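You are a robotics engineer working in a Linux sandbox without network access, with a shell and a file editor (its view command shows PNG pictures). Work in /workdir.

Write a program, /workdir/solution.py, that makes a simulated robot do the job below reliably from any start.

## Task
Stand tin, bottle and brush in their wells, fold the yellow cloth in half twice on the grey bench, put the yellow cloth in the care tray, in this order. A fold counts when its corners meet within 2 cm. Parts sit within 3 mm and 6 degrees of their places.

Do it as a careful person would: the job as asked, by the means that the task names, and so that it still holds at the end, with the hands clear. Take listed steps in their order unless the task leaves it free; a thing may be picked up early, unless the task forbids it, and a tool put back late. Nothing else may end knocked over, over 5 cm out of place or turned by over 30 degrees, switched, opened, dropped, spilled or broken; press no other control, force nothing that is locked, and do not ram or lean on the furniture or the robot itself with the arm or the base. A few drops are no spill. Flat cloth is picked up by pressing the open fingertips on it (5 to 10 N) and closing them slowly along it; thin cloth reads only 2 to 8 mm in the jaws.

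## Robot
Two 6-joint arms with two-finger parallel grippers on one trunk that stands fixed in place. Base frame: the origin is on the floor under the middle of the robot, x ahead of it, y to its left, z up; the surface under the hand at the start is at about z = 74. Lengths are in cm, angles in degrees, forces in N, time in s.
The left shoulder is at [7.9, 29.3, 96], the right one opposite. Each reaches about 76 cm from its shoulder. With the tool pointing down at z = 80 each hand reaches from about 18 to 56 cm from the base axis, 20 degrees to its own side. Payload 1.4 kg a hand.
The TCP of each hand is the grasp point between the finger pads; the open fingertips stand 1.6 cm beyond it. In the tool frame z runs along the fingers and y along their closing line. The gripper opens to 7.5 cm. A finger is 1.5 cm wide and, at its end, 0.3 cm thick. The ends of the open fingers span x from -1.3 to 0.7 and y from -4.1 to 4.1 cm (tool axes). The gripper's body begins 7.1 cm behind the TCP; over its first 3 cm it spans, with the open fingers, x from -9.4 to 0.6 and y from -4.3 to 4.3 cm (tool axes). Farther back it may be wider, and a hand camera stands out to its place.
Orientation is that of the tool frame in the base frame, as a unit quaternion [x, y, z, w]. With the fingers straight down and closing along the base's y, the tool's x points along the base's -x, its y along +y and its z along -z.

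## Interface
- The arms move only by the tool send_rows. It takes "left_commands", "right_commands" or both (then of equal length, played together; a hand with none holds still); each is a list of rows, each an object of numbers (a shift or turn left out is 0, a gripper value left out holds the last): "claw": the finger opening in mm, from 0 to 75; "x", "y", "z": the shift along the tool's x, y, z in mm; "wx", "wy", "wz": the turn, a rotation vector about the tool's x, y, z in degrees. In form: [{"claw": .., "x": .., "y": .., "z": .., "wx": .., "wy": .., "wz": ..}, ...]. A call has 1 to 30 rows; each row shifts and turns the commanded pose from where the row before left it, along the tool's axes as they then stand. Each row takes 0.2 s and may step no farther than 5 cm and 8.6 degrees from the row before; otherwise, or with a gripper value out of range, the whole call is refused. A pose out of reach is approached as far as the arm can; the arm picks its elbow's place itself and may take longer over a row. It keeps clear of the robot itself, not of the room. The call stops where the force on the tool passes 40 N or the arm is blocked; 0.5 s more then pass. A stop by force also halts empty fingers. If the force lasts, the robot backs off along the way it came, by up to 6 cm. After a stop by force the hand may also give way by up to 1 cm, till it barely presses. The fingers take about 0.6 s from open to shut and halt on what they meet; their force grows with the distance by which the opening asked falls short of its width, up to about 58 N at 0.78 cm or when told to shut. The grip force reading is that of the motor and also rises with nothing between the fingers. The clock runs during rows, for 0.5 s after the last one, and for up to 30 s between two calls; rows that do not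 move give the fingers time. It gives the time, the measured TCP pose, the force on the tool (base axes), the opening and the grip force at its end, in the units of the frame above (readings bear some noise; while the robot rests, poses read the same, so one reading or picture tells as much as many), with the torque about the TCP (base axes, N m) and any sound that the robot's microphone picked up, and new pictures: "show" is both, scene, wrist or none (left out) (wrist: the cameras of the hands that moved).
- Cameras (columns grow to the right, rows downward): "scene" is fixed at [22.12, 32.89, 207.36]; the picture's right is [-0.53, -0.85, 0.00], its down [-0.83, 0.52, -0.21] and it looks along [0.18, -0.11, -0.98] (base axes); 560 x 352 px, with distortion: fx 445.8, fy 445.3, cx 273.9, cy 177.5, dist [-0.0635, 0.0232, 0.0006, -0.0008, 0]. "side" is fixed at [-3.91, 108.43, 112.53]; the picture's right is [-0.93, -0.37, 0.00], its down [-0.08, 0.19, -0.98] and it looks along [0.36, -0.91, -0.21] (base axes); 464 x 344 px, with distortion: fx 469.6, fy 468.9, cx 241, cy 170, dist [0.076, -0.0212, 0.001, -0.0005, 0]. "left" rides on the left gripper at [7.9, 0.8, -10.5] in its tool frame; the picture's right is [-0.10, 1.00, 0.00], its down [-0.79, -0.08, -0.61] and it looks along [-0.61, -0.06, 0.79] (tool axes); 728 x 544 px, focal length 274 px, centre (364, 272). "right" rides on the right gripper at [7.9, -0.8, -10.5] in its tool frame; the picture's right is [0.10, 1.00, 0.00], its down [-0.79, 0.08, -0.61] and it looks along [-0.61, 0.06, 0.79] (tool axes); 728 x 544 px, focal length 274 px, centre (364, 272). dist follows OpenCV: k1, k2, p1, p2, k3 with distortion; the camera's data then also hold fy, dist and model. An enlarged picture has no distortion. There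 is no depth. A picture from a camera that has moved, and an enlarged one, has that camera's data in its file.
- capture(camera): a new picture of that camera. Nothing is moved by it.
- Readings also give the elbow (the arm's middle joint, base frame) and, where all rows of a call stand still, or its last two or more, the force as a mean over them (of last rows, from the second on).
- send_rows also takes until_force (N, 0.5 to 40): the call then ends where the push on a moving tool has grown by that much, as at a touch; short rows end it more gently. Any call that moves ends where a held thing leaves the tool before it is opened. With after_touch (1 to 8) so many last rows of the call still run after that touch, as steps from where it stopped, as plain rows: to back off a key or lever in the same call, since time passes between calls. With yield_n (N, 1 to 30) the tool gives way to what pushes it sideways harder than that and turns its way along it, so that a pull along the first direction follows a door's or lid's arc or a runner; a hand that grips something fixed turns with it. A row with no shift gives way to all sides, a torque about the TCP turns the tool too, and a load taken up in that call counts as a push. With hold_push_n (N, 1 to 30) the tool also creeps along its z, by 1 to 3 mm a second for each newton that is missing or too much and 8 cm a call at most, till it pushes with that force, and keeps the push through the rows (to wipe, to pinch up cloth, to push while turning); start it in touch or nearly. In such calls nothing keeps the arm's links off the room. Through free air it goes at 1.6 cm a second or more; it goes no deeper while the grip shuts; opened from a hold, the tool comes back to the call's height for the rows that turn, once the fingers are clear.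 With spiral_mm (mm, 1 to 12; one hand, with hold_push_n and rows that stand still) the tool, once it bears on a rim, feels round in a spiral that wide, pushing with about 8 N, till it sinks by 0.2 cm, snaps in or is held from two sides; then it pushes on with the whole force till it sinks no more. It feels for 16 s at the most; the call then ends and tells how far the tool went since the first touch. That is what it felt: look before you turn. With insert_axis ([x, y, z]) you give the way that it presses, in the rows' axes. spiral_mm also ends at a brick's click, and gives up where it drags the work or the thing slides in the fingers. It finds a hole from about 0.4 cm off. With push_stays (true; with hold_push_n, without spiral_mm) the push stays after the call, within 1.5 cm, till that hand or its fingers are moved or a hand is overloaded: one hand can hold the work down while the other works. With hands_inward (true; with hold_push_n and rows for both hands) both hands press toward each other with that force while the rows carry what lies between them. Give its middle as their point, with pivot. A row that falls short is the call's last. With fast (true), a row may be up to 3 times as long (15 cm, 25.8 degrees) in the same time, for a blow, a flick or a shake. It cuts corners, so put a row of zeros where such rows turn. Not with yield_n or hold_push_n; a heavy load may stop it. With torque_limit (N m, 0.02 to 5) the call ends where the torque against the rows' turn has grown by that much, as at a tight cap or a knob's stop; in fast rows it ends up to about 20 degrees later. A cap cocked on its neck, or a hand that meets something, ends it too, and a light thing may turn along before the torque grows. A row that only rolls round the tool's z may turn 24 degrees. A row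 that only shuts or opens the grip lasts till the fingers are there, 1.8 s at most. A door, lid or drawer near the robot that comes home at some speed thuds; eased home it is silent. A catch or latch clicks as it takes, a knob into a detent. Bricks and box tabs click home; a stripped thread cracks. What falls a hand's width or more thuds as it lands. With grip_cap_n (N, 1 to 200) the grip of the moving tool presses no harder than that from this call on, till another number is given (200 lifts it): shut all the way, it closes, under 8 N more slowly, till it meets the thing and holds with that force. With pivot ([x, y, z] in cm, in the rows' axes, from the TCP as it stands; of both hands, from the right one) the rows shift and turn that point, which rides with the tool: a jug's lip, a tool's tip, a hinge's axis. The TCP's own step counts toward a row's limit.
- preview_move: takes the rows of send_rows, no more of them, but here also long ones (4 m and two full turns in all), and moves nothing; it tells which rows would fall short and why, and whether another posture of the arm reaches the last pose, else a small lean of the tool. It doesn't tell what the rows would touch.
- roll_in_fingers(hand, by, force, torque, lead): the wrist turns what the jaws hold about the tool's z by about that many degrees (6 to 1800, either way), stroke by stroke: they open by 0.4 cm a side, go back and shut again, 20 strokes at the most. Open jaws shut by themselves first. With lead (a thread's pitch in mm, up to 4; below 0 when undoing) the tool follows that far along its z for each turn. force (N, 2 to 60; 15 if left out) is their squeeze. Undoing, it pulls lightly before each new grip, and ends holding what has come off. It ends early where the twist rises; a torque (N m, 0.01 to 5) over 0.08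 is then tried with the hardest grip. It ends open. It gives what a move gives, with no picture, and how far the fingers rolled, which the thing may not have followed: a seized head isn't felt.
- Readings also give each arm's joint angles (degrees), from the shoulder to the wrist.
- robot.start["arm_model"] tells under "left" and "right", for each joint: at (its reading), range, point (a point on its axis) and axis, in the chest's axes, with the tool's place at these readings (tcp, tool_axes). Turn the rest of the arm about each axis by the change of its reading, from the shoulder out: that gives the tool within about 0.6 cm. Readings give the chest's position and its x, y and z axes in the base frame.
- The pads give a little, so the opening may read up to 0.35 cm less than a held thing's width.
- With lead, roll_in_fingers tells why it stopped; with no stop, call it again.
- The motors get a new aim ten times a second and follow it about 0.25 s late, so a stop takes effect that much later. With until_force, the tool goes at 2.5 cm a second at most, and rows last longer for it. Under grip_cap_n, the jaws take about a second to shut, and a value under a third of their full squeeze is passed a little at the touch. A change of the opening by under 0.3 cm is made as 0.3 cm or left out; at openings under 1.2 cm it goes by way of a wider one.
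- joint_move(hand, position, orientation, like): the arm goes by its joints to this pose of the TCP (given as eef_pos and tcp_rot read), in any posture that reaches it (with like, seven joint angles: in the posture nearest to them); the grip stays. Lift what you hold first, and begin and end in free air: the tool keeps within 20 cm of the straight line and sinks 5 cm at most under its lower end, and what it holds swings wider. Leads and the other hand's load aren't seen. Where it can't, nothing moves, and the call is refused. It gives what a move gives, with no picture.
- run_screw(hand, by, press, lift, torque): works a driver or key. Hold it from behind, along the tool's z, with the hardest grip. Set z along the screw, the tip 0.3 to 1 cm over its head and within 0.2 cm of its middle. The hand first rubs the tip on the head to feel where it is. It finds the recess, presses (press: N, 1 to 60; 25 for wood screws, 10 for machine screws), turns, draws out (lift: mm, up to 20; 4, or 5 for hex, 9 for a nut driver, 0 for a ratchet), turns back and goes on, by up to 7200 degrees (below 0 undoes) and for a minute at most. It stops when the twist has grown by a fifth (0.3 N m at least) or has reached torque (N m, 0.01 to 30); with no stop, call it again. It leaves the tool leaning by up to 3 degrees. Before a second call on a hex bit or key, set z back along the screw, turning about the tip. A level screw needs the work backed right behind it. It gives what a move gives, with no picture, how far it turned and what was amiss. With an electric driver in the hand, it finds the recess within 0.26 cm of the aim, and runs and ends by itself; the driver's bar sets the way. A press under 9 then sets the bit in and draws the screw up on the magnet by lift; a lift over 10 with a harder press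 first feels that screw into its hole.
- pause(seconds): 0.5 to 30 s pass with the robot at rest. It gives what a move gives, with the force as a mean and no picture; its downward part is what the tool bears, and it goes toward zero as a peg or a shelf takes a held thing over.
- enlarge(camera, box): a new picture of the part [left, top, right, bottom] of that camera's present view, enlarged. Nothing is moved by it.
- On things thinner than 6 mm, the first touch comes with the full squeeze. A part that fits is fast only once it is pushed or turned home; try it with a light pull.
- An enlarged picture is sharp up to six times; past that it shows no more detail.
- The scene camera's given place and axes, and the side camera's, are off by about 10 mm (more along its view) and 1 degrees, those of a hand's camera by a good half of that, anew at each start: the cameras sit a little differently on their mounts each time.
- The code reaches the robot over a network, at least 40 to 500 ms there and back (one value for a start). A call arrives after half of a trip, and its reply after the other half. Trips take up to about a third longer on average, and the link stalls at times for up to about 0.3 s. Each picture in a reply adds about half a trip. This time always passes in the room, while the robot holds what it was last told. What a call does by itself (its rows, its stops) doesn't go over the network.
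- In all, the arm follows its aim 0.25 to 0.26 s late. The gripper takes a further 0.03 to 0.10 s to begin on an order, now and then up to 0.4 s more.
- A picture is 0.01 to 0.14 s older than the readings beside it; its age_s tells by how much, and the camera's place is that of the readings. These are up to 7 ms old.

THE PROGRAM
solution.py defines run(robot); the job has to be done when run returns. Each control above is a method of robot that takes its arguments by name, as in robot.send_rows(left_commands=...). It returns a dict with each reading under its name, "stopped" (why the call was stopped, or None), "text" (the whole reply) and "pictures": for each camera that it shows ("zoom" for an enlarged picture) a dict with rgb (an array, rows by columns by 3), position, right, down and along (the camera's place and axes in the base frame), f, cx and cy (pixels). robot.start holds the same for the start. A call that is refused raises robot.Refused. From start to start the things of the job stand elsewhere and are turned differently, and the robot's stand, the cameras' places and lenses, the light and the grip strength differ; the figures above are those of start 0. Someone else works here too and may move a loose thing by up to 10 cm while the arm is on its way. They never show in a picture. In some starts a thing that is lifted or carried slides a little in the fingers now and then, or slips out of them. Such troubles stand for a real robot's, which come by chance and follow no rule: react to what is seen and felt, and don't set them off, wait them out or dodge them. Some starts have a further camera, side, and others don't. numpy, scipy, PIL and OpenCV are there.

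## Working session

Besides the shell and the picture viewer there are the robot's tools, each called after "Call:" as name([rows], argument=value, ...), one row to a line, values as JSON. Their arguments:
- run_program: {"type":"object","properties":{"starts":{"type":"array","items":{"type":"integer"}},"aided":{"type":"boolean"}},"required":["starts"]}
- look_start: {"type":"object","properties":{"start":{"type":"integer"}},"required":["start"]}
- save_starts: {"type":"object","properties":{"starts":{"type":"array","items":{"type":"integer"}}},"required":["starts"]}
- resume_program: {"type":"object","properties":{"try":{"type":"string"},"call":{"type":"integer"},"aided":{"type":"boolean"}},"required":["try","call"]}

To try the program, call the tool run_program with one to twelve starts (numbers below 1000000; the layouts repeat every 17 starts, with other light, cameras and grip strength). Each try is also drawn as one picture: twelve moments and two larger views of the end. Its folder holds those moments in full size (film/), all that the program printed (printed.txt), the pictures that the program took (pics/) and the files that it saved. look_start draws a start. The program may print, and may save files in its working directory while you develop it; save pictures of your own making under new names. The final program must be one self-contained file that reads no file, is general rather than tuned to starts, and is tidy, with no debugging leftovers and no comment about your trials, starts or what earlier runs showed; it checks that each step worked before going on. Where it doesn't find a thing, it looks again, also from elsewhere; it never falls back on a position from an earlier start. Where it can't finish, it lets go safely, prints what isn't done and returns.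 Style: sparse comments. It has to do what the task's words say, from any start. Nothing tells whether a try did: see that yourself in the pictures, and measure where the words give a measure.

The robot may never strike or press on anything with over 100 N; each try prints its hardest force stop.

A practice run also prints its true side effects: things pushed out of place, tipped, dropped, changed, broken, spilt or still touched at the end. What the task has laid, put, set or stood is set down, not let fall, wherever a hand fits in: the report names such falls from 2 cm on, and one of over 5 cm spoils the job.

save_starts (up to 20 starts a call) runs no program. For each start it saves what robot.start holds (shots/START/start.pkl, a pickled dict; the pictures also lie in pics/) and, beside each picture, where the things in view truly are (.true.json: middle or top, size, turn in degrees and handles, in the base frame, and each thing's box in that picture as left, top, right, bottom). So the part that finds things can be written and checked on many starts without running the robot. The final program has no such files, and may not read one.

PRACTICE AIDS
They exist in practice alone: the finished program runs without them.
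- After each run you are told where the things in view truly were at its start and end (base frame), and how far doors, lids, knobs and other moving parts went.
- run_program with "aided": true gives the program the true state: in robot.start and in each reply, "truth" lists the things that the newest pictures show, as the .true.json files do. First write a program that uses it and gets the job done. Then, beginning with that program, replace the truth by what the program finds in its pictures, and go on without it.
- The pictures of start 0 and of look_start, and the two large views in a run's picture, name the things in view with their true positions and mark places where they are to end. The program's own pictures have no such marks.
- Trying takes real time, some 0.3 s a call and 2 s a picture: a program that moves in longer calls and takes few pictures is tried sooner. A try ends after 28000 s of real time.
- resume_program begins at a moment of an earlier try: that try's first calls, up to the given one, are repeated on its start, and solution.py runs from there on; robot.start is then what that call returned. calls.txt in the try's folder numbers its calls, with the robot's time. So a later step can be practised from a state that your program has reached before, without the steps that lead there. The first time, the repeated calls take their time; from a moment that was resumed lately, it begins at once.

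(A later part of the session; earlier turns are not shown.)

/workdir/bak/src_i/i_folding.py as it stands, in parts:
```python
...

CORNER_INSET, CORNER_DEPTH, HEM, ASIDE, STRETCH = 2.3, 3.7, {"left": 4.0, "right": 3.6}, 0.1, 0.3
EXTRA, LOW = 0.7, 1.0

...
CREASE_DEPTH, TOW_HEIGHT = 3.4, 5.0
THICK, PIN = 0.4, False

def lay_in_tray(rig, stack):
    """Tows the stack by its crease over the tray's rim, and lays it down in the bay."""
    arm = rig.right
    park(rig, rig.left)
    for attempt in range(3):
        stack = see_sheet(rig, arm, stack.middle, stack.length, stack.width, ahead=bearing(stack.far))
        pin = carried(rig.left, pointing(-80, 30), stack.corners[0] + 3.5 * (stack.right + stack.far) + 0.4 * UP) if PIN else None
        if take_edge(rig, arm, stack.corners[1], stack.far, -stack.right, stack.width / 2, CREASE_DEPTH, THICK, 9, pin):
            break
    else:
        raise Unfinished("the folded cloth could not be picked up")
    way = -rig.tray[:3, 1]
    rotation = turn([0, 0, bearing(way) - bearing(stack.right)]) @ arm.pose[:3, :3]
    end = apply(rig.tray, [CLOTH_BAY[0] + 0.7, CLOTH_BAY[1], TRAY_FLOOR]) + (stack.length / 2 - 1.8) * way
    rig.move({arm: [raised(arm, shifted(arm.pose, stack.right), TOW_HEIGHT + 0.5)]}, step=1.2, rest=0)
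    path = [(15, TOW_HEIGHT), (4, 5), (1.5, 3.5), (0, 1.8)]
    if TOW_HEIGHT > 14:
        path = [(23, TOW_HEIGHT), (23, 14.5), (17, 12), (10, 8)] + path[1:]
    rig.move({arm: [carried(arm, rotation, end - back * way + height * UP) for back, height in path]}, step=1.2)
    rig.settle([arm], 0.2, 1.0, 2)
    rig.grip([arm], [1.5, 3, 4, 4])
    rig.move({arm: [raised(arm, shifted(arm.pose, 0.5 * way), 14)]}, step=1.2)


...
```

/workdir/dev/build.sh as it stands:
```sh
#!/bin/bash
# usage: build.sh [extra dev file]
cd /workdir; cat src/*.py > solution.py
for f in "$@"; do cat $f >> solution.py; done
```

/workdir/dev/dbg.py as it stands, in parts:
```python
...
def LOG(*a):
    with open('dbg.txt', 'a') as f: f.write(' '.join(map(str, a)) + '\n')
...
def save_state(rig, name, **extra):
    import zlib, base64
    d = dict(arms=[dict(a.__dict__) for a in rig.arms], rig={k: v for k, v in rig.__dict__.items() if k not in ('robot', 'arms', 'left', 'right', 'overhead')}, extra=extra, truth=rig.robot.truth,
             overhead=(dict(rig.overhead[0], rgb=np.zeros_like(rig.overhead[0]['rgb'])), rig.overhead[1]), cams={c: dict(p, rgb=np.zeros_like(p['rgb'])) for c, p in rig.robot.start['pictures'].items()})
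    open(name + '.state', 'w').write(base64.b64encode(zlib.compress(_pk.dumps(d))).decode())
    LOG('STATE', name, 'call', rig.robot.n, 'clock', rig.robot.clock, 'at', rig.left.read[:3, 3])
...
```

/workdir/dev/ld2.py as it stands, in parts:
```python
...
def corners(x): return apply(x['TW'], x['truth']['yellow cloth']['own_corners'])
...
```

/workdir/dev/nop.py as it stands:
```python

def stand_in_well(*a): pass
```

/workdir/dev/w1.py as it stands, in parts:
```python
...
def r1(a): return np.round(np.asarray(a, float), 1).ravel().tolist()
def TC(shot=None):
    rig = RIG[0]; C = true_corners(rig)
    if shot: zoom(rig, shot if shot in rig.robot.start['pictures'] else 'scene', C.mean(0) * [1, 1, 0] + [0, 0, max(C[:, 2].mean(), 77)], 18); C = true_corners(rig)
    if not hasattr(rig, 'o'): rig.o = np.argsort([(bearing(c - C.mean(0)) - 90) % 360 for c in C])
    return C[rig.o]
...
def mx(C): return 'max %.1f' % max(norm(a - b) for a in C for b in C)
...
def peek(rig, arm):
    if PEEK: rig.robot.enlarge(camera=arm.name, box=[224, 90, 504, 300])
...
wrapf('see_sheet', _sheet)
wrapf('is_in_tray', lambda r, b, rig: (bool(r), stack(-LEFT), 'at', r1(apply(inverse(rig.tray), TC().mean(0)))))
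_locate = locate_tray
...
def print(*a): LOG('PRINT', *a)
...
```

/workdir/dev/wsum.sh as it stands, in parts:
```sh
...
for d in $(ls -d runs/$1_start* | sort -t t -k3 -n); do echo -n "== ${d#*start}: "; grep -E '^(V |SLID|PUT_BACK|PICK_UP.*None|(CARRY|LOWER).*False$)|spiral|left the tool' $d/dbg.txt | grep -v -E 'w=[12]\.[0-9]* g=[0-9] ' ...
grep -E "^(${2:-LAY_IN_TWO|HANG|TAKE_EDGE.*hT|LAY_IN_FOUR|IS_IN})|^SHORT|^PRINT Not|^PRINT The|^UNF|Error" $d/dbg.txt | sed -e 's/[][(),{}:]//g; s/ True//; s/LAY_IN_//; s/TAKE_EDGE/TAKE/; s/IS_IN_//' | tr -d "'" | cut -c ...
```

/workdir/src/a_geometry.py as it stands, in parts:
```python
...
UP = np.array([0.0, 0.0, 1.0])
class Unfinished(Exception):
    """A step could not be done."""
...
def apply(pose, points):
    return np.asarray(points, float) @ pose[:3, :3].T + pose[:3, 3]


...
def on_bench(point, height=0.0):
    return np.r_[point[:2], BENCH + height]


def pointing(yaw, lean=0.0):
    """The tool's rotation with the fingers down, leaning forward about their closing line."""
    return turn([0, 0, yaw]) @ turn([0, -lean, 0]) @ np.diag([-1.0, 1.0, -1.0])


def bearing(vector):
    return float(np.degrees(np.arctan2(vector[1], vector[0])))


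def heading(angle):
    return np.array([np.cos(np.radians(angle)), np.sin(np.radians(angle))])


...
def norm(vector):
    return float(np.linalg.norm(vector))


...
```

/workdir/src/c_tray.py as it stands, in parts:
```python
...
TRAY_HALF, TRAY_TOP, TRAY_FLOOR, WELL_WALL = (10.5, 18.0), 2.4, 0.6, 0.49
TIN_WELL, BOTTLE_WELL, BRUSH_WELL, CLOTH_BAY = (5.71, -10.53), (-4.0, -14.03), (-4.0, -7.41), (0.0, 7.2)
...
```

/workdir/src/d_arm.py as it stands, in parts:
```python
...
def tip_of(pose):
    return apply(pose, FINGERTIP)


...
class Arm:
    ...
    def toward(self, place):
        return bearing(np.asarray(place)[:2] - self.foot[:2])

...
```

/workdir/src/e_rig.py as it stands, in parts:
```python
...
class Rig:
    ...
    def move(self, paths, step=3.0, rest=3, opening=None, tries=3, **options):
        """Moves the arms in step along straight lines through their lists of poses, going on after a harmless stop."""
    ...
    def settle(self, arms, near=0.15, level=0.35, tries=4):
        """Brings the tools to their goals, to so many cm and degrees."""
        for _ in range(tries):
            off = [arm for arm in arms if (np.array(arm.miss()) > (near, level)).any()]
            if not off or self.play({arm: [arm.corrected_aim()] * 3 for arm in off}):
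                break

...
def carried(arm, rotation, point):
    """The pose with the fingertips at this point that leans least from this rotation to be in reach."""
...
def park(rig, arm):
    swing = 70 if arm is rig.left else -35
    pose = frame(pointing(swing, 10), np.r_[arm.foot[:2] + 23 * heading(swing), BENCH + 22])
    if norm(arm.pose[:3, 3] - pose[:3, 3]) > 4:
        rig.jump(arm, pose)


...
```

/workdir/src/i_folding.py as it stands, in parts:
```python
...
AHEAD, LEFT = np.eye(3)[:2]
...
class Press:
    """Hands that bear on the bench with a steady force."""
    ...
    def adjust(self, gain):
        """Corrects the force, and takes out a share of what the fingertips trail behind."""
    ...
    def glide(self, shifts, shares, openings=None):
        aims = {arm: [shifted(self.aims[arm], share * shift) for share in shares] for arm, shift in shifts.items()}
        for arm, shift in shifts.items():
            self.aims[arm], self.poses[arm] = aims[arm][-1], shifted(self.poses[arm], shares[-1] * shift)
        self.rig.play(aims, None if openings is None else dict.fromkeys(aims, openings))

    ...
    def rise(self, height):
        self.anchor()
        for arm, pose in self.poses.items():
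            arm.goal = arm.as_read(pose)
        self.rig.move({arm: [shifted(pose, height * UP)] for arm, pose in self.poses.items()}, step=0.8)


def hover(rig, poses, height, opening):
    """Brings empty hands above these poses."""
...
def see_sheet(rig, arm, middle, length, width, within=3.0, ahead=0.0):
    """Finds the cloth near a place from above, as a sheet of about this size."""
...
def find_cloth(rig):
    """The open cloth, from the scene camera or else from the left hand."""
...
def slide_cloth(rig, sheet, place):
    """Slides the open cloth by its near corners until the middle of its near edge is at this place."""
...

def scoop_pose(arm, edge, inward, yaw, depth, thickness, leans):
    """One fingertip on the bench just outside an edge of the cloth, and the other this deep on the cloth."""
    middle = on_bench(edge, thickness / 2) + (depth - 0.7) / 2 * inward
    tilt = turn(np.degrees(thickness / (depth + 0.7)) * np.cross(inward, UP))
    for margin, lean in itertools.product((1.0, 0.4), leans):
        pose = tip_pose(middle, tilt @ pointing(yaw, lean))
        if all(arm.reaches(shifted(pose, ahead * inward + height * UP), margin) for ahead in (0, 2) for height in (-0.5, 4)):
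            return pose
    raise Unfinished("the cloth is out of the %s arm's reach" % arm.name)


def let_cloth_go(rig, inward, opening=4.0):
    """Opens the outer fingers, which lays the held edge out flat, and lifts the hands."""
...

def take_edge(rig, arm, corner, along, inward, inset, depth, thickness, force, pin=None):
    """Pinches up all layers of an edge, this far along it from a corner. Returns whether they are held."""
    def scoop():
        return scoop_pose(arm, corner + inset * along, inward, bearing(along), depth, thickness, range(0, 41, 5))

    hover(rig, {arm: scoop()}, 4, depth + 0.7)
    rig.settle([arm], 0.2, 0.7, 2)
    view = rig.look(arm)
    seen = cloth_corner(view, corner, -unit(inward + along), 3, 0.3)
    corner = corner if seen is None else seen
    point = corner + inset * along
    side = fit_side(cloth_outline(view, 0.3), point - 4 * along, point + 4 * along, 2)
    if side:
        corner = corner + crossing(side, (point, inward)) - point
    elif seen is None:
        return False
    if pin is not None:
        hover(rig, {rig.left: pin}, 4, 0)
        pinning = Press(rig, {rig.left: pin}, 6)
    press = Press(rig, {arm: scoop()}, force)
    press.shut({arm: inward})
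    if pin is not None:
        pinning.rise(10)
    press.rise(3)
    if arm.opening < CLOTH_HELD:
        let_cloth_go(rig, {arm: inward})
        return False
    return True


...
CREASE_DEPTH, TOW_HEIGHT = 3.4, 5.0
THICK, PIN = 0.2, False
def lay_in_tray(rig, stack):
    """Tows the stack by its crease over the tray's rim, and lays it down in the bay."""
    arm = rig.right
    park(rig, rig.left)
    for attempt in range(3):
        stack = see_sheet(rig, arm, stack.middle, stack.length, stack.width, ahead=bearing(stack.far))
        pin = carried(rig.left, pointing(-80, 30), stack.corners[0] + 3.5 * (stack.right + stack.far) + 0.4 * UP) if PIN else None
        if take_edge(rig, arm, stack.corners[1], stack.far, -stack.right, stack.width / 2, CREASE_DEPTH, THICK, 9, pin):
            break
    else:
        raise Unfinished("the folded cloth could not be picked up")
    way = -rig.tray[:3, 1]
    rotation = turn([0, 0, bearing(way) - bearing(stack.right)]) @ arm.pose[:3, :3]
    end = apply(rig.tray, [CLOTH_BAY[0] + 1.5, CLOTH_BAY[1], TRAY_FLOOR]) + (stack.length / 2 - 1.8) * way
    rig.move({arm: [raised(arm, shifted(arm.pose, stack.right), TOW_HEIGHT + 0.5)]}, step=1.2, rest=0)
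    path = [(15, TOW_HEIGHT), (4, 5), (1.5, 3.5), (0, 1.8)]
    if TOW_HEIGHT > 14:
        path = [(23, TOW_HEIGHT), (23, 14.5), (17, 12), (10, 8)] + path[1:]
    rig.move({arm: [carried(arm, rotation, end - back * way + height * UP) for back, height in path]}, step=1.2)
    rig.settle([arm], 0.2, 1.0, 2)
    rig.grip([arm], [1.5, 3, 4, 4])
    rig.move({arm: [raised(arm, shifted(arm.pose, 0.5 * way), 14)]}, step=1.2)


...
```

```bash
cd /workdir; for r in 011 013 017 021 025 030 035 036 039 040 041; do echo "#### $r: $(grep -h '^def ' runs/${r}_start0/solution.py | sed 's/def //; s/(.*//' | tail -n +60 | grep -v '^_' | tr '\n' ' ' | cut -c1-330)"; for d in $(ls -d runs/${r}_start* | sort -t t -k3 -n); do echo -n "$(grep -E 'max' $d/dbg.txt | grep -o -E "max'?,? *[0-9.]*" | sed 's/[^0-9.]//g' | tr '\n' '/') "; done; echo; done
```

```text
#### 011: 
24.7/24.4/ 25.1/25.4/ 30.3/30.5/ 26.8/25.2/ 31.9/27.4/ 2.3/17.6/ 22.3/21.7/ 24.1/24.1/ 27.9/27.8/ 14.5/23.6/ 29.0/29.0/ 28.9/26.1/ 
#### 013: resync take release truth ordered fold1 gaps2 fold2 carry layout level_pose approach press rise shut slide seen_corners lay fold1c gaps2 fold2c run 
17.0/17.7/ 4.3/3.9/ 15.9/15.7/   3.4/2.6/   5.5/5.4/ 4.1/3.5/  7.4/7.5/ 
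#### 017: level_pose approach truth ordered slide tip_corner seen_corners gaps2 layout scoop_pose together go rel let_go fold1z fold2z run 
13.6/ 2.6/ 13.5/ 18.1/ 11.5/ 19.0/ 8.9/ 3.3/ 8.7/ 3.0/ 8.9/ 21.6/ 
#### 021: level_pose approach truth ordered slide tip_corner seen_corners gaps2 layout go rel scoop_pose let_go zfold corner lay release fold_one fold_two run 
26.6/3.2/ 30.2/ 30.3/9.1/ 30.3/3.4/ 30.3/ 30.3/5.4/ 30.3/8.6/ 30.5/4.7/ 30.2/5.2/ 30.2/6.9/ 30.3/3.7/ 30.3/6.1/ 
#### 025: 
            
#### 030: raised go_above pick_up holds in_well is_seated tray_behind upright_at carry lower_into_well let_part_go put_back try_to_seat stand_in_well cloth_patches cloth_outline fit_side crossing fit_corner cloth_corners find_cloth LOG TW true_corners zoom tips setup guarded carried level_pose approach truth ordered slide tip_corner seen_
30.0/30.0/30.0/ 30.3/30.2/30.2/ 30.1/30.2/30.2/ 30.3/30.2/30.2/ 30.3/30.3/30.4/ 30.3/30.3/30.3/ 30.3/30.2/30.2/ 30.3/30.1/30.1/ 30.2/30.3/30.2/ 30.4/30.3/30.3/ 30.3/30.3/30.3/ 30.3/30.1/30.1/ 
#### 035: raised go_above pick_up holds in_well is_seated tray_behind upright_at carry lower_into_well let_part_go put_back try_to_seat stand_in_well outlines cloth_patches cloth_outline fit_side crossing bench_edge cloth_corner hover look_at see_sheet find_edge find_cloth slide_cloth scoop_pose let_cloth_go take_corners lay_in_two fold_o
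 2.6/2.4/8.6/  3.1/2.6/3.4/ 2.6/2.5/2.9/   8.5/8.3/9.0/     
#### 036: raised go_above pick_up holds in_well is_seated tray_behind upright_at carry lower_into_well let_part_go put_back try_to_seat stand_in_well outlines cloth_patches cloth_outline fit_side crossing bench_edge cloth_corner hover look_at see_sheet find_edge find_cloth slide_cloth scoop_pose let_cloth_go take_corners lay_in_two fold_o
            
#### 039: raised go_above pick_up holds in_well is_seated tray_behind upright_at carry lower_into_well let_part_go put_back try_to_seat stand_in_well outlines cloth_patches cloth_outline fit_side crossing bench_edge cloth_corner hover look_at see_sheet find_edge find_cloth slide_cloth scoop_pose let_cloth_go take_corners lay_in_two fold_o
            
#### 040: raised go_above pick_up holds in_well is_seated tray_behind upright_at carry lower_into_well let_part_go put_back try_to_seat stand_in_well outlines cloth_patches cloth_outline fit_side crossing bench_edge cloth_corner hover look_at see_sheet find_edge find_cloth slide_cloth scoop_pose let_cloth_go take_corners lay_in_two fold_o
2.5/ 8.5/  2.1/2.5/3.7/ 7.6/7.9/4.4/ 4.0/4.0/4.8/  7.1/7.1/3.3/ 4.9/4.2/3.2/   8.7/8.7/4.8/ 
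#### 041: raised go_above pick_up holds in_well is_seated tray_behind upright_at carry lower_into_well let_part_go put_back try_to_seat stand_in_well outlines cloth_patches cloth_outline fit_side crossing bench_edge cloth_corner hover look_at see_sheet find_edge find_cloth slide_cloth scoop_pose let_cloth_go take_corners lay_in_two fold_o
8.8/ 10.4/ 6.4/ 11.4/ 3.6/ 4.1/  9.3/ 12.1/ 3.0/ 6.1/ 4.0/ grep: runs/025_start0/solution.py: No such file or directory
```

```bash
cd /workdir; for r in 039 041; do for d in $(ls -d runs/${r}_start* | sort -t t -k3 -n); do echo -n "${d#*runs/}: "; grep -E '^(V |LAY_IN_TWO|LAY_IN_FOUR|UNF)' $d/dbg.txt | sed -e 's/[][(),{}:]//g; s/ True//; s/LAY_IN_//' | tr -d "'" | tr '\n' '|' | cut -c1-170; echo; done; done | grep .; sed -n 1,200p dev/y4.py | cut -c1-190 | head -70
```

```text
039_start0: V 0 0 left 3.0 right 1.6|UNFINISHED the cloth is out of the left arms reach|
039_start1: V 0.6 0 left 3.0 right 1.6|TWO 0.3 0.3 0.4 0.4 0.9 0.8|
039_start2: V -0.6 0 left 3.0 right 1.6|TWO -1.6 -1.4 0.0 1.3 -0.8 0.6|
039_start3: V 0 0.8 left 3.0 right 1.6|TWO -0.2 -0.4 0.1 -0.6 0.5 0.0|
039_start4: V 0.6 0.8 left 3.0 right 1.6|TWO 0.4 0.4 0.2 -0.0 1.3 0.7|
039_start5: V -0.6 0.8 left 3.0 right 1.6|TWO 0.1 -0.7 0.2 0.9 -0.2 0.1|
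039_start6: V 0 0 left 2.3 right 2.3|TWO -0.7 -0.6 0.3 0.9 0.2 0.6|
039_start7: V 0.6 0 left 2.3 right 2.3|TWO 0.1 0.4 0.3 0.6 0.9 0.6|
039_start8: V -0.6 0 left 2.3 right 2.3|TWO -1.4 -1.0 0.0 0.8 -0.1 0.6|
039_start9: V 0 0.8 left 2.3 right 2.3|TWO -0.7 -0.5 0.2 0.7 0.2 0.6|
039_start10: V 0.6 0.8 left 2.3 right 2.3|TWO -0.5 0.5 0.3 0.6 1.6 0.2|
039_start11: V -0.6 0.8 left 2.3 right 2.3|TWO -1.4 -0.9 0.2 1.1 -0.4 0.6|
041_start0: V dab 0.6 6|TWO -0.0 0.3 0.4 0.1 1.0 0.4|FOUR hT -1.0 -0.8 1.0 hB -1.7 0.8 1.1 fT 5.8 4.8 0.1 max 8.8 dir -94|
041_start1: V slide 0.6 6|TWO -0.4 0.1 0.3 0.2 0.7 0.6|FOUR hT 0.6 -1.1 0.0 hB 1.4 0.5 0.2 fT 4.3 8.7 0.0 max 10.4 dir -92|
041_start2: V dab 1.5 6|TWO -0.4 -0.0 0.4 0.1 0.8 0.8|FOUR hT 1.0 -0.5 0.0 hB 1.4 1.2 0.1 fT 6.2 1.7 0.0 max 6.4 dir -99|
041_start3: V slide 1.5 6|TWO -0.1 0.4 0.3 -0.1 1.0 0.7|FOUR hT 2.6 -1.1 0.0 hB 2.5 0.8 0.2 fT 7.3 8.8 0.0 max 11.4 dir -109|
041_start4: V dab 0.6 12|TWO -0.1 0.2 0.2 -0.0 1.0 0.7|FOUR hT 0.3 -0.8 0.0 hB 1.0 0.8 0.2 fT 3.6 -0.4 0.0 max 3.6 dir -100|
041_start5: V slide 0.6 12|TWO 0.2 0.2 0.1 -0.2 1.0 0.6|FOUR hT 0.8 -0.2 0.1 hB -0.3 1.9 0.0 fT 2.8 -0.8 0.0 max 4.1 dir -96|
041_start6: V dab 1.5 12|TWO -0.6 0.0 0.2 0.4 0.7 0.7|UNFINISHED the strips free end was not seen|
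041_start7: V slide 1.5 12|TWO -1.3 0.3 0.0 -0.9 1.0 0.0|FOUR hT 0.6 0.6 0.3 hB 1.7 2.4 0.0 fT 9.1 1.7 -0.1 max 9.3 dir -108|
041_start8: V dab 0.6 12|TWO -0.3 0.1 0.3 -0.0 0.9 0.6|FOUR hT 1.0 -0.7 0.0 hB 1.6 0.7 0.2 fT 9.0 8.2 0.0 max 12.1 dir -92|
041_start9: V slide 0.6 12|TWO -0.3 0.2 0.3 -0.3 1.0 0.3|FOUR hT 1.0 -1.0 0.9 hB 1.3 0.6 0.2 fT 2.9 -0.9 0.1 max 3.0 dir -121|
041_start10: V dab 1.5 12|TWO -0.3 0.2 0.3 -0.2 0.8 0.7|FOUR hT -0.0 0.6 0.6 hB 0.4 2.6 0.1 fT 5.6 2.5 0.0 max 6.1 dir -81|
041_start11: V slide 1.5 12|TWO -0.3 0.2 0.3 0.2 0.8 0.6|FOUR hT 1.1 -1.2 0.5 hB 1.0 0.9 0.2 fT 3.8 1.2 0.0 max 4.0 dir -112|
MODE, OVERHANG, FLAP, SLANT = 'loop', 2.6, 1.6, 45
def slanted(point, way, slant, lean=0.0):
    return tip_pose(point, turn(slant * np.cross(way, UP)) @ pointing(bearing(way) + 90, lean))

def take_top(rig, arm, corner, along, inward, inset):
    for look in (True, False):
        pose = scoop_pose(arm, corner + inset * along + 1.7 * inward, inward, bearing(along), 6.7, 0.0, range(0, 41, 5))
        pose = shifted(pose, 0.3 * UP)
        if look:
            hover(rig, {arm: pose}, 4, 7.4)
            rig.settle([arm], 0.2, 0.7, 2)
            seen = cloth_corner(rig.look(arm), corner, -unit(inward + along), 3, 0.3)
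            corner = corner if seen is None else seen
    press = Press(rig, {arm: pose}, 10)
    press.shut({arm: inward})
    press.rise(3)
    C = TC(); LOG('TAKE_EDGE top', arm.opening, r1((C[order()[0]] - tip_of(arm.pose)) @ np.array([inward, along, UP]).T))
    return arm.opening > CLOTH_HELD

def pull_to_edge(rig, strip, edge):
    arm = rig.left
    if not take_edge(rig, arm, strip.corners[0], strip.far, strip.right, 6.5, END_DEPTH, END_RISE, END_FORCE):
        raise Unfinished('no grip')
    point = on_bench(tip_of(arm.pose)); point[1] = edge[1] + OVERHANG - 3.3
    rig.move({arm: [carried(arm, pointing(0), point + 3 * UP - 3 * LEFT)]}, step=1.5)
    side = bench_edge(rig.look(arm), edge - 16 * AHEAD, edge + 10 * AHEAD, 3)
    edge = side[0] if side else edge
    point[1] = edge[1] + OVERHANG - 3.3
    rig.move({arm: [carried(arm, pointing(0), point + 1.8 * UP)]}, step=1.0)
    let_cloth_go(rig, {arm: -LEFT}, 4.5)
    strip = see_sheet(rig, arm, point - 12 * LEFT, strip.length, strip.width, 4.0)
    C = TC(); ye = rig.tray[1, 3] + 73.5
    LOG('PULLED over', r1(C[[0, 3], 1] - ye), 'z', r1(C[[0, 3], 2] - BENCH), 'seen', r1(strip.corners[0, 1] - edge[1]), 'edge', r1(edge[1] - ye), sdir(C), g1(C))
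    return strip, edge

def take_end(rig, strip, edge):
    arm, way = rig.left, strip.right
    root = crossing((edge, AHEAD), (strip.corners[0] + END_INSET * strip.far, way))
    overhang = (root - strip.corners[0]) @ way

    def under(out, height, opening=7.2):
        upward = way * np.cos(np.radians(slant)) + UP * np.sin(np.radians(slant))
        return slanted(root - out * way + height * UP + opening / 2 * upward, way, slant, lean)

    for slant, lean in [(slant, lean) for slant in range(SLANT, 24, -5) for lean in range(0, 26, 5)]:
        if all(arm.reaches(under(*stop), 0.5) for stop in ((overhang + 1, 2.5), (overhang + 1, -2), (1, 0.5, 0))):
            break
    else:
        raise Unfinished("the bench's edge is out of reach")
    rig.move({arm: [under(overhang - 2, 9), under(overhang + 1, 2.5)]}, opening=7.2)
    rig.settle([arm], 0.2, 0.7, 2)
    corner = cloth_corner(rig.look(arm), strip.corners[0], -unit(way + strip.far), 3, 0.4)
    if corner is not None:
        root = root + (corner - strip.corners[0]) @ strip.far * strip.far
    deep, out = min(1.8, 7.2 * np.sin(np.radians(slant)) - 1.5), max(overhang - FLAP - 0.4, 0.5)
    rig.move({arm: [under(overhang + 1, -deep), under(out + 0.5, -deep)]}, step=1.2, rest=1)
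    rig.move({arm: [under(out + 0.5, -0.3), under(out, 0.5)]}, step=0.6)
    openings = list(np.arange(6.6, 1.2, -0.6)) + [0] * 4
    rig.play({arm: [arm.aim_for(under(out, 0.5, max(opening, 0.3))) for opening in openings]}, {arm: openings})
    C = TC(); peek(rig, arm); LOG('TAKE_END slant', slant, 'lean', lean, 'w', arm.opening, 'tool', r1(apply(inverse(arm.pose), C[[0, 3]]) - FINGERTIP))
    if not CLOTH_HELD < arm.opening < 0.6: raise Unfinished('no sandwich')

def let_end_go(rig, arm, way):
    pose = arm.as_true(arm.goal, arm.errors)
    upward = pose[:3, 1] * np.sign(pose[:3, 1] @ way)
    openings = [1.3, 2, 2.7, 3.4, 4.1, 4.5, 4.5]
    rig.play({arm: [arm.aim_for(shifted(pose, opening / 2 * upward)) for opening in openings]}, {arm: openings})
    rig.move({arm: [shifted(pose, 2.25 * upward - out * way + height * UP) for out, height in ((4.5, 0.5), (6, 7))]}, step=0.6)

def lay_in_four(rig, strip, edge, corner):
```

```bash
cd /workdir; cp bak/src_i/i_folding.py src/i_folding.py
python3 - <<'E'
s=open('src/i_folding.py').read()
s=s.replace('''2.3, 3.7, {"left": 4.0, "right": 3.6}, 0.1, 0.3
EXTRA, LOW = 0.7, 1.0''','''2.3, 3.7, {"left": 3.6, "right": 3.4}, 0.0, 0.3
EXTRA, LOW = 0.0, 3.0''')
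s=s.replace('''def scoop_pose(''','''def turn_cloth(rig, sheet, middle, angle):
    """Turns the open cloth under two fingertips, and slides it to this middle."""
    def point(arm, share):
        spoke = np.r_[heading(180 - arm.side * 50 + (share - 0.5) * angle), 0]
        return sheet.middle + share * (middle - sheet.middle) + (12.5 + 0.5 * share) * spoke

    poses = {}
    for arm in rig.arms:
        farther = max(point(arm, 0), point(arm, 1), key=lambda place: norm(place - arm.foot))
        poses[arm] = carried(arm, carried(arm, pointing(arm.toward(farther), 10), farther)[:3, :3], point(arm, 0))
    hover(rig, poses, 3, 0)
    press = Press(rig, poses, 4)
    for first, last in itertools.pairwise([0, 0.25, 0.5, 0.75, 1, 1]):
        press.adjust(0.5)
        press.glide({arm: point(arm, last) - point(arm, first) for arm in rig.arms}, (0.25, 0.5, 0.75, 1, 1))
    press.rise(6)


def scoop_pose(''')
s=s.replace('''def take_edge(rig, arm, corner, along, inward, inset, depth, thickness, force, pin=None):''','''def take_edge(rig, arm, corner, along, inward, inset, depth, thickness, force, facing=1):''')
s=s.replace("inward, bearing(along), depth","inward, bearing(facing * along), depth")
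s=s.replace('''    if pin is not None:
        hover(rig, {rig.left: pin}, 4, 0)
        pinning = Press(rig, {rig.left: pin}, 6)
''','').replace('''    if pin is not None:
        pinning.rise(10)
''','')
s=s.replace('''        pin = carried(rig.left, pointing(-80, 30), stack.corners[0] + 3.5 * (stack.right + stack.far) + 0.4 * UP) if PIN else None
''','').replace("stack.width / 2, CREASE_DEPTH, THICK, 9, pin)","5.0, CREASE_DEPTH, THICK, 9)").replace("THICK, PIN = 0.4, False","THICK = 0.2").replace("CLOTH_BAY[0] + 0.7","CLOTH_BAY[0] - 1.8")
open('src/i_folding.py','w').write(s)
E
cat > dev/k1.py <<'E'
def VARY(k):
    return dict(TURN=[90, -90, 180, 90, -90, 90, -90, 90, -90, 180, 90, -90][k % 12], CARRY=['edge', 'edge', 'edge', 'crease'][k % 4], EDGE_INSET=[5, 7][k // 4 % 2])
_fo = fold_once
def fold_once(rig, place):
    middle = place + 17 * AHEAD + 4 * LEFT; C0 = TC(); a0 = bearing(C0[0] - C0[1]) - 90; left = TURN - a0; n = int(np.ceil(abs(left) / 48))
    sheet = find_cloth(rig)
    if norm(sheet.middle - middle) > 7: slide_cloth(rig, sheet, middle - 15 * AHEAD); left = TURN; n = abs(TURN) // 45
    for k in range(n):
        C = TC(); sheet.middle = on_bench(C.mean(0)); turn_cloth(rig, sheet, middle, left / n)
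        C = TC(); LOG('TURNED', r1(bearing(C[0] - C[1]) - 90), r1([norm(C[k] - C[k - 1]) for k in range(4)]), r1((C.mean(0) - middle)[:2]))
    del rig.o; TC()
    return _fo(rig, place)
_fa = fold_again
def fold_again(rig, strip, place):
    st = _fa(rig, strip, place); save_state(rig, 'four', stack=st.__dict__); return st
_lt = lay_in_tray
def lay_in_tray(rig, stack):
    if CARRY == 'crease': rig.final = -LEFT; return _lt(rig, stack)
    arm = rig.right; park(rig, rig.left); rig.final = -AHEAD
    stack = see_sheet(rig, arm, stack.middle, stack.length, stack.width, ahead=bearing(stack.far))
    if not take_edge(rig, arm, stack.corners[0], stack.right, stack.far, EDGE_INSET, 5.0, 0.5, 12, -1): raise Unfinished('no grip')
    start, rotation = on_bench(tip_of(arm.pose)), pointing(bearing(-stack.right), 15)
    rig.move({arm: [carried(arm, rotation, start + out * stack.far + h * UP) for out, h in ((2, 9), (5, 15), (5, 19))]}, step=1.2)
    LOG('LIFTED', stack_now('side'))
    way = -rig.tray[:3, 1]; rotation = pointing(bearing(way) + 90)
    end = apply(rig.tray, [CLOTH_BAY[0] + 7 - EDGE_INSET, CLOTH_BAY[1], TRAY_FLOOR]) - (8 - 3.3) * way
    rig.move({arm: [carried(arm, rotation, end + 11.5 * way + 18 * UP)]}, step=1.5, rest=4)
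    rig.move({arm: [carried(arm, rotation, end + out * way + h * UP) for out, h in ((11, 13), (7, 10), (3, 6.5), (0.5, 3.2), (0, 2.3))]}, step=1.0)
    rig.settle([arm], 0.2, 1.0, 2)
    let_cloth_go(rig, {arm: way}, 4.5); peek(rig, arm)
def stack_now(shot): return mx(TC(shot))
E
sed -i "s/(bool(r), stack(-LEFT), 'at'/(bool(r), stack(getattr(rig, 'final', -LEFT)), 'at'/" dev/w1.py
dev/build.sh dev/dbg.py dev/w1.py dev/nop.py dev/k1.py; python3 -c "import solution, sys; print(sys.version)"
```

```text
3.13.15 (main, Aug  5 2026, 12:25:43) [GCC 15.3.0]
```

Call:
run_program(starts=[0,1,2,3,4,5,6,7,8,9,10,11], aided=true)

```text
start 0: the program ran to its end; ended at 158 s after 129 calls; force stops 0; side effects: none; picture: runs/049_start0/film.png
truly, at the start (base frame, cm): green wax tin middle [28.4, 0.7, 75.2], turned -108.0 degrees; wooden polishing brush middle [29.3, -17.4, 75.4], turned 47.0 degrees; leather cream bottle middle [30.2, -25.4, 77.4], turned -87.0 degrees; yellow cloth middle [41.6, 27.6, 74.1], its own corners [[28.5, 45.5, 74.1], [23.9, 15.6, 74.1], [53.9, 10.4, 74.1], [58.4, 40.3, 74.1]], 100% lying open; grey bench top [63.8, 0.3, 74.0], turned -90.0 degrees; care tray top [47.5, -7.0, 74.6], turned -90.0 degrees; wooden care tray middle [47.5, -14.2, 75.2], turned -90.0 degrees
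truly, at the end (base frame, cm): green wax tin middle [28.4, 0.7, 75.2], turned -108.0 degrees; wooden polishing brush middle [29.3, -17.4, 75.4], turned 47.0 degrees; leather cream bottle middle [30.2, -25.4, 77.4], turned -87.0 degrees; yellow cloth middle [42.1, 23.4, 74.5], its own corners [[26.0, 15.9, 74.1], [51.8, 9.7, 74.1], [60.2, 27.9, 74.1], [32.0, 38.6, 74.1]], 72% lying open; grey bench top [63.8, 0.3, 74.0], turned -90.0 degrees; care tray top [47.5, -7.0, 74.6], turned -90.0 degrees; wooden care tray middle [47.5, -14.2, 75.2], turned -90.0 degrees

start 1: the program ran to its end; ended at 411 s after 300 calls; force stops 0; side effects: none; picture: runs/049_start1/film.png
truly, at the start (base frame, cm): green wax tin middle [38.7, -9.0, 75.2], turned -86.0 degrees; wooden polishing brush middle [40.3, -30.0, 75.4], turned 2.0 degrees; leather cream bottle middle [38.3, -39.3, 77.4], turned -66.0 degrees; yellow cloth middle [53.2, 15.3, 74.1], its own corners [[37.3, 30.7, 74.1], [37.8, 0.5, 74.1], [68.2, 0.4, 74.1], [67.6, 30.7, 74.1]], 100% lying open; grey bench top [73.7, -9.7, 74.0], turned -90.0 degrees; care tray top [57.5, -17.0, 74.6], turned -90.0 degrees; wooden care tray middle [57.5, -24.2, 75.2], turned -90.0 degrees
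truly, at the end (base frame, cm): green wax tin middle [38.7, -9.0, 75.2], turned -86.0 degrees; wooden polishing brush middle [40.3, -30.0, 75.4], turned 2.0 degrees; leather cream bottle middle [38.3, -39.3, 77.4], turned -66.0 degrees; yellow cloth middle [50.3, 16.6, 74.4], its own corners [[58.1, 36.3, 74.1], [40.1, 28.6, 74.1], [38.4, -0.6, 74.1], [67.5, 7.3, 74.1]], 86% lying open; grey bench top [73.7, -9.7, 74.0], turned -90.0 degrees; care tray top [57.5, -17.0, 74.6], turned -90.0 degrees; glue brush middle [14.2, 70.6, 76.3], turned -170.0 degrees; white charger middle [27.7, 81.8, 86.6], turned -90.0 degrees; glue-caked board middle [-8.3, 79.6, 77.0], turned -179.0 degrees; wooden care tray middle [57.5, -24.2, 75.2], turned -90.0 degrees

start 2: the program ran to its end; ended at 492 s after 327 calls; force stops 0; side effects: none; picture: runs/049_start2/film.png
truly, at the start (base frame, cm): green wax tin middle [35.9, -5.9, 75.2], turned -87.0 degrees; wooden polishing brush middle [34.9, -18.1, 75.4], turned 150.0 degrees; leather cream bottle middle [33.8, -34.1, 77.4], turned -108.0 degrees; yellow cloth middle [53.1, 21.5, 74.1], its own corners [[38.0, 37.8, 74.1], [36.9, 7.5, 74.1], [67.3, 5.8, 74.1], [68.4, 36.1, 74.1]], 100% lying open; grey bench top [68.7, -4.7, 74.0], turned -90.0 degrees; care tray top [52.5, -12.0, 74.6], turned -90.0 degrees; wooden care tray middle [52.5, -19.2, 75.2], turned -90.0 degrees
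truly, at the end (base frame, cm): green wax tin middle [35.9, -5.9, 75.2], turned -87.0 degrees; wooden polishing brush middle [34.9, -18.1, 75.4], turned 150.0 degrees; leather cream bottle middle [33.8, -34.1, 77.4], turned -108.0 degrees; yellow cloth middle [46.0, 17.0, 74.3], its own corners [[57.2, -0.4, 74.1], [62.6, 28.8, 74.1], [32.7, 31.7, 74.5], [34.3, 3.2, 74.1]], 87% lying open; grey bench top [68.7, -4.7, 74.0], turned -90.0 degrees; care tray top [52.5, -12.0, 74.6], turned -90.0 degrees; glue brush middle [9.2, 75.6, 76.3], turned -170.0 degrees; white charger middle [22.7, 86.8, 86.6], turned -90.0 degrees; wooden care tray middle [52.5, -19.2, 75.2], turned -90.0 degrees
truly, parts that move: brown mailer right front ear turns from 90 (shut) to 0 (open) degrees: -0 at the start, -0 to -0 on the way, -0 at the end; brown mailer front wall turns from 90 (shut) to 0 (open) degrees: 0 at the start, 0 to 0 on the way, 0 at the end

start 3: the program ran to its end; ended at 359 s after 237 calls; force stops 0; side effects: none; picture: runs/049_start3/film.png
truly, at the start (base frame, cm): green wax tin middle [37.1, -15.5, 75.2], turned -101.0 degrees; wooden polishing brush middle [39.1, -28.6, 75.4], turned -126.0 degrees; leather cream bottle middle [42.6, -36.1, 77.4], turned -73.0 degrees; yellow cloth middle [54.0, 18.8, 74.1], its own corners [[37.0, 33.1, 74.1], [39.7, 2.9, 74.1], [70.0, 5.0, 74.1], [67.3, 35.2, 74.1]], 100% lying open; grey bench top [73.7, -9.7, 74.0], turned -90.0 degrees; care tray top [57.5, -17.0, 74.6], turned -90.0 degrees; wooden care tray middle [57.5, -24.2, 75.2], turned -90.0 degrees
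truly, at the end (base frame, cm): green wax tin middle [37.1, -15.5, 75.2], turned -101.0 degrees; wooden polishing brush middle [39.1, -28.6, 75.4], turned -126.0 degrees; leather cream bottle middle [42.6, -36.1, 77.4], turned -73.0 degrees; yellow cloth middle [56.8, -17.8, 75.2], its own corners [[49.0, -10.4, 74.8], [49.6, -10.5, 74.9], [50.1, -10.6, 75.7], [49.9, -12.6, 75.4]], 26% lying open; grey bench top [73.7, -9.7, 74.0], turned -90.0 degrees; care tray top [57.5, -17.0, 74.6], turned -90.0 degrees; glue brush middle [14.2, 70.6, 76.3], turned -170.0 degrees; white charger middle [27.7, 81.8, 86.6], turned -90.0 degrees; crusted glue pot middle [-8.1, 79.6, 81.3], turned 180.0 degrees; glue-caked board middle [-8.3, 79.6, 77.0], turned -179.0 degrees; wooden care tray middle [57.5, -24.2, 75.2], turned -90.0 degrees

start 4: the program ran to its end; ended at 440 s after 295 calls; force stops 0; side effects: none; picture: runs/049_start4/film.png
truly, at the start (base frame, cm): green wax tin middle [39.8, -11.7, 75.2], turned -80.0 degrees; wooden polishing brush middle [40.3, -25.4, 75.4], turned -136.0 degrees; leather cream bottle middle [42.4, -36.7, 77.4], turned -73.0 degrees; yellow cloth middle [53.2, 19.4, 74.1], its own corners [[37.5, 35.1, 74.1], [37.6, 4.8, 74.1], [67.9, 4.3, 74.1], [67.9, 34.5, 74.1]], 100% lying open; grey bench top [73.7, -9.7, 74.0], turned -90.0 degrees; care tray top [57.5, -17.0, 74.6], turned -90.0 degrees; wooden care tray middle [57.5, -24.2, 75.2], turned -90.0 degrees
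truly, at the end (base frame, cm): green wax tin middle [39.8, -11.7, 75.2], turned -80.0 degrees; wooden polishing brush middle [40.3, -25.4, 75.4], turned -136.0 degrees; leather cream bottle middle [42.4, -36.7, 77.4], turned -73.0 degrees; yellow cloth middle [50.1, 16.1, 74.2], its own corners [[60.9, 35.0, 74.1], [38.8, 29.2, 74.1], [37.4, -0.3, 74.1], [66.9, 5.2, 74.1]], 91% lying open; grey bench top [73.7, -9.7, 74.0], turned -90.0 degrees; care tray top [57.5, -17.0, 74.6], turned -90.0 degrees; glue brush middle [14.2, 70.6, 76.3], turned -170.0 degrees; white charger middle [27.7, 81.8, 86.6], turned -90.0 degrees; crusted glue pot middle [-8.1, 79.6, 81.3], turned 180.0 degrees; wooden care tray middle [57.5, -24.2, 75.2], turned -90.0 degrees; glue-caked board middle [-8.3, 79.6, 77.0], turned -179.0 degrees

start 5: the program ran to its end; ended at 388 s after 304 calls; force stops 0; side effects: none; picture: runs/049_start5/film.png
truly, at the start (base frame, cm): green wax tin middle [39.3, -16.3, 75.2], turned -105.0 degrees; wooden polishing brush middle [40.0, -29.9, 75.4], turned 47.0 degrees; leather cream bottle middle [40.9, -39.4, 77.4], turned -84.0 degrees; yellow cloth middle [54.2, 11.4, 74.1], its own corners [[38.5, 27.0, 74.1], [38.6, -3.2, 74.1], [69.0, -3.7, 74.1], [68.9, 26.6, 74.1]], 100% lying open; grey bench top [73.7, -9.7, 74.0], turned -90.0 degrees; care tray top [57.5, -17.0, 74.6], turned -90.0 degrees
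truly, at the end (base frame, cm): green wax tin middle [39.3, -16.3, 75.2], turned -105.0 degrees; wooden polishing brush middle [40.0, -29.9, 75.4], turned 47.0 degrees; leather cream bottle middle [40.9, -39.4, 77.4], turned -84.0 degrees; yellow cloth middle [49.8, 12.9, 74.4], its own corners [[37.8, -1.1, 74.1], [60.0, -0.8, 74.1], [66.8, 22.2, 74.1], [37.3, 28.7, 74.1]], 83% lying open; grey bench top [73.7, -9.7, 74.0], turned -90.0 degrees; care tray top [57.5, -17.0, 74.6], turned -90.0 degrees; glue brush middle [14.2, 70.6, 76.3], turned -170.0 degrees; white charger middle [27.7, 81.8, 86.6], turned -90.0 degrees; crusted glue pot middle [-8.1, 79.6, 81.3], turned 180.0 degrees; glue-caked board middle [-8.3, 79.6, 77.0], turned -179.0 degrees

start 6: the program ran to its end; ended at 435 s after 304 calls; force stops 0; side effects: none; picture: runs/049_start6/film.png
truly, at the start (base frame, cm): green wax tin middle [35.3, -5.2, 75.2], turned -113.0 degrees; wooden polishing brush middle [34.1, -18.5, 75.4], turned -114.0 degrees; leather cream bottle middle [36.0, -28.0, 77.4], turned -86.0 degrees; yellow cloth middle [53.0, 25.0, 74.1], its own corners [[33.6, 35.8, 74.1], [42.0, 6.7, 74.1], [71.3, 14.5, 74.1], [63.0, 43.6, 74.1]], 100% lying open; grey bench top [68.8, 0.3, 74.0], turned -90.0 degrees; care tray top [52.5, -7.0, 74.6], turned -90.0 degrees; wooden care tray middle [52.5, -14.2, 75.2], turned -90.0 degrees
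truly, at the end (base frame, cm): green wax tin middle [35.3, -5.2, 75.2], turned -113.0 degrees; wooden polishing brush middle [34.1, -18.5, 75.4], turned -114.0 degrees; leather cream bottle middle [36.0, -28.0, 77.4], turned -86.0 degrees; yellow cloth middle [45.4, 25.9, 74.3], its own corners [[54.6, 45.5, 74.1], [34.0, 38.2, 74.3], [33.2, 8.7, 74.1], [62.5, 16.1, 74.1]], 88% lying open; grey bench top [68.8, 0.3, 74.0], turned -90.0 degrees; care tray top [52.5, -7.0, 74.6], turned -90.0 degrees

start 7: the program ran to its end; ended at 310 s after 227 calls; force stops 0; side effects: none; picture: runs/049_start7/film.png
truly, at the start (base frame, cm): green wax tin middle [39.6, -16.5, 75.2], turned -90.0 degrees; wooden polishing brush middle [39.1, -28.1, 75.4], turned 129.0 degrees; leather cream bottle middle [39.2, -36.9, 77.4], turned -101.0 degrees; yellow cloth middle [55.9, 14.1, 74.1], its own corners [[36.8, 25.4, 74.1], [44.4, -3.9, 74.1], [74.0, 3.2, 74.1], [66.4, 32.5, 74.1]], 100% lying open; grey bench top [73.7, -9.7, 74.0], turned -90.0 degrees; care tray top [57.5, -17.0, 74.6], turned -90.0 degrees
truly, at the end (base frame, cm): green wax tin middle [39.6, -16.5, 75.2], turned -90.0 degrees; wooden polishing brush middle [39.1, -28.1, 75.4], turned 129.0 degrees; leather cream bottle middle [39.2, -36.9, 77.4], turned -101.0 degrees; yellow cloth middle [57.0, -18.2, 75.4], its own corners [[49.6, -11.2, 74.9], [50.9, -10.3, 74.8], [51.0, -10.8, 75.6], [50.6, -11.3, 75.5]], 24% lying open; grey bench top [73.7, -9.7, 74.0], turned -90.0 degrees; care tray top [57.5, -17.0, 74.6], turned -90.0 degrees; glue brush middle [14.2, 70.6, 76.3], turned -170.0 degrees; white charger middle [27.7, 81.8, 86.6], turned -90.0 degrees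; crusted glue pot middle [-8.1, 79.6, 81.3], turned 180.0 degrees; glue-caked board middle [-8.3, 79.6, 77.0], turned -179.0 degrees; wooden care tray middle [57.5, -24.2, 75.2], turned -90.0 degrees

start 8: the program ran to its end; ended at 469 s after 305 calls; force stops 0; side effects: none; picture: runs/049_start8/film.png
truly, at the start (base frame, cm): green wax tin middle [38.9, -13.2, 75.2], turned -73.0 degrees; wooden polishing brush middle [37.7, -28.7, 75.4], turned -7.0 degrees; leather cream bottle middle [41.9, -38.1, 77.4], turned -104.0 degrees; yellow cloth middle [50.4, 15.3, 74.1], its own corners [[33.3, 29.5, 74.1], [36.2, -0.6, 74.1], [66.5, 1.6, 74.1], [63.7, 31.7, 74.1]], 100% lying open; grey bench top [73.7, -9.7, 74.0], turned -90.0 degrees; care tray top [57.5, -17.0, 74.6], turned -90.0 degrees; wooden care tray middle [57.5, -24.2, 75.2], turned -90.0 degrees
truly, at the end (base frame, cm): green wax tin middle [38.9, -13.2, 75.2], turned -73.0 degrees; wooden polishing brush middle [37.7, -28.7, 75.4], turned -7.0 degrees; leather cream bottle middle [41.9, -38.1, 77.4], turned -104.0 degrees; yellow cloth middle [50.4, 15.4, 74.2], its own corners [[61.2, 34.3, 74.1], [39.7, 28.3, 74.3], [37.4, -1.3, 74.1], [67.1, 4.5, 74.1]], 90% lying open; grey bench top [73.7, -9.7, 74.0], turned -90.0 degrees; care tray top [57.5, -17.0, 74.6], turned -90.0 degrees

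start 9: the program ran to its end; ended at 601 s after 383 calls; force stops 0; side effects: none; picture: runs/049_start9/film.png
truly, at the start (base frame, cm): green wax tin middle [27.8, -16.7, 75.2], turned -108.0 degrees; wooden polishing brush middle [30.3, -30.4, 75.4], turned 147.0 degrees; leather cream bottle middle [28.3, -40.7, 77.4], turned -88.0 degrees; yellow cloth middle [46.8, 11.5, 74.1], its own corners [[34.3, 29.8, 74.1], [28.7, 0.1, 74.1], [58.5, -6.1, 74.1], [64.0, 23.6, 74.1]], 100% lying open; grey bench top [63.7, -14.7, 74.0], turned -90.0 degrees; care tray top [47.5, -22.0, 74.6], turned -90.0 degrees; wooden care tray middle [47.5, -29.2, 75.2], turned -90.0 degrees
truly, at the end (base frame, cm): green wax tin middle [27.8, -16.7, 75.2], turned -108.0 degrees; wooden polishing brush middle [30.3, -30.4, 75.4], turned 147.0 degrees; leather cream bottle middle [28.3, -40.7, 77.4], turned -88.0 degrees; yellow cloth middle [46.4, -21.4, 76.0], its own corners [[54.8, -15.9, 74.7], [53.3, -13.7, 74.7], [53.1, -13.8, 74.9], [42.6, -15.5, 75.4]], 25% lying open; grey bench top [63.7, -14.7, 74.0], turned -90.0 degrees; care tray top [47.5, -22.0, 74.6], turned -90.0 degrees; glue brush middle [4.2, 65.6, 76.3], turned -170.0 degrees; wooden care tray middle [47.5, -29.2, 75.2], turned -90.0 degrees; crusted glue pot middle [-18.1, 74.6, 81.3], turned 180.0 degrees; thread spool middle [15.4, 93.3, 79.6], turned 180.0 degrees; glue-caked board middle [-18.3, 74.6, 77.0], turned -179.0 degrees

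start 10: the program ran to its end; ended at 199 s after 148 calls; force stops 0; side effects: none; picture: runs/049_start10/film.png
truly, at the start (base frame, cm): green wax tin middle [32.2, -11.1, 75.2], turned -94.0 degrees; wooden polishing brush middle [33.9, -24.1, 75.4], turned 65.0 degrees; leather cream bottle middle [33.9, -32.2, 77.4], turned -118.0 degrees; yellow cloth middle [47.7, 21.5, 74.1], its own corners [[38.1, 41.4, 74.1], [28.2, 12.8, 74.1], [56.7, 2.4, 74.1], [66.6, 31.0, 74.1]], 100% lying open; grey bench top [68.7, -4.7, 74.0], turned -90.0 degrees; care tray top [52.5, -12.0, 74.6], turned -90.0 degrees; wooden care tray middle [52.5, -19.2, 75.2], turned -90.0 degrees
truly, at the end (base frame, cm): green wax tin middle [32.2, -11.1, 75.2], turned -94.0 degrees; wooden polishing brush middle [33.9, -24.1, 75.4], turned 65.0 degrees; leather cream bottle middle [33.9, -32.2, 77.4], turned -118.0 degrees; yellow cloth middle [45.9, 19.8, 74.4], its own corners [[28.5, 30.6, 74.1], [41.8, 3.7, 74.1], [61.3, 7.8, 74.1], [54.1, 37.0, 74.1]], 79% lying open; grey bench top [68.7, -4.7, 74.0], turned -90.0 degrees; care tray top [52.5, -12.0, 74.6], turned -90.0 degrees; wooden care tray middle [52.5, -19.2, 75.2], turned -90.0 degrees
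truly, parts that move: brown mailer front wall turns from 90 (shut) to 0 (open) degrees: 0 at the start, 0 to 0 on the way, 0 at the end

start 11: the program ran to its end; ended at 429 s after 304 calls; force stops 0; side effects: none; picture: runs/049_start11/film.png
truly, at the start (base frame, cm): green wax tin middle [40.8, -14.8, 75.2], turned -110.0 degrees; wooden polishing brush middle [39.9, -28.7, 75.4], turned -38.0 degrees; leather cream bottle middle [39.5, -38.2, 77.4], turned -64.0 degrees; yellow cloth middle [56.2, 13.7, 74.1], its own corners [[39.7, 28.5, 74.1], [41.4, -1.7, 74.1], [71.8, -0.5, 74.1], [70.0, 29.7, 74.1]], 100% lying open; grey bench top [73.7, -9.7, 74.0], turned -90.0 degrees; care tray top [57.5, -17.0, 74.6], turned -90.0 degrees; wooden care tray middle [57.5, -24.2, 75.2], turned -90.0 degrees
truly, at the end (base frame, cm): green wax tin middle [39.0, -19.9, 75.2], turned -105.0 degrees; wooden polishing brush middle [39.9, -28.7, 75.4], turned -38.0 degrees; leather cream bottle middle [39.5, -38.2, 77.4], turned -64.0 degrees; yellow cloth middle [49.8, 17.1, 74.2], its own corners [[59.5, 36.6, 74.1], [37.6, 29.4, 74.1], [37.7, -0.4, 74.1], [67.1, 7.1, 74.1]], 90% lying open; grey bench top [73.7, -9.7, 74.0], turned -90.0 degrees; care tray top [57.5, -17.0, 74.6], turned -90.0 degrees; glue brush middle [14.2, 70.6, 76.3], turned -170.0 degrees; white charger middle [27.7, 81.8, 86.6], turned -90.0 degrees; crusted glue pot middle [-8.1, 79.6, 81.3], turned 180.0 degrees; glue-caked board middle [-8.3, 79.6, 77.0], turned -179.0 degrees; wooden care tray middle [57.5, -24.2, 75.2], turned -90.0 degrees
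```

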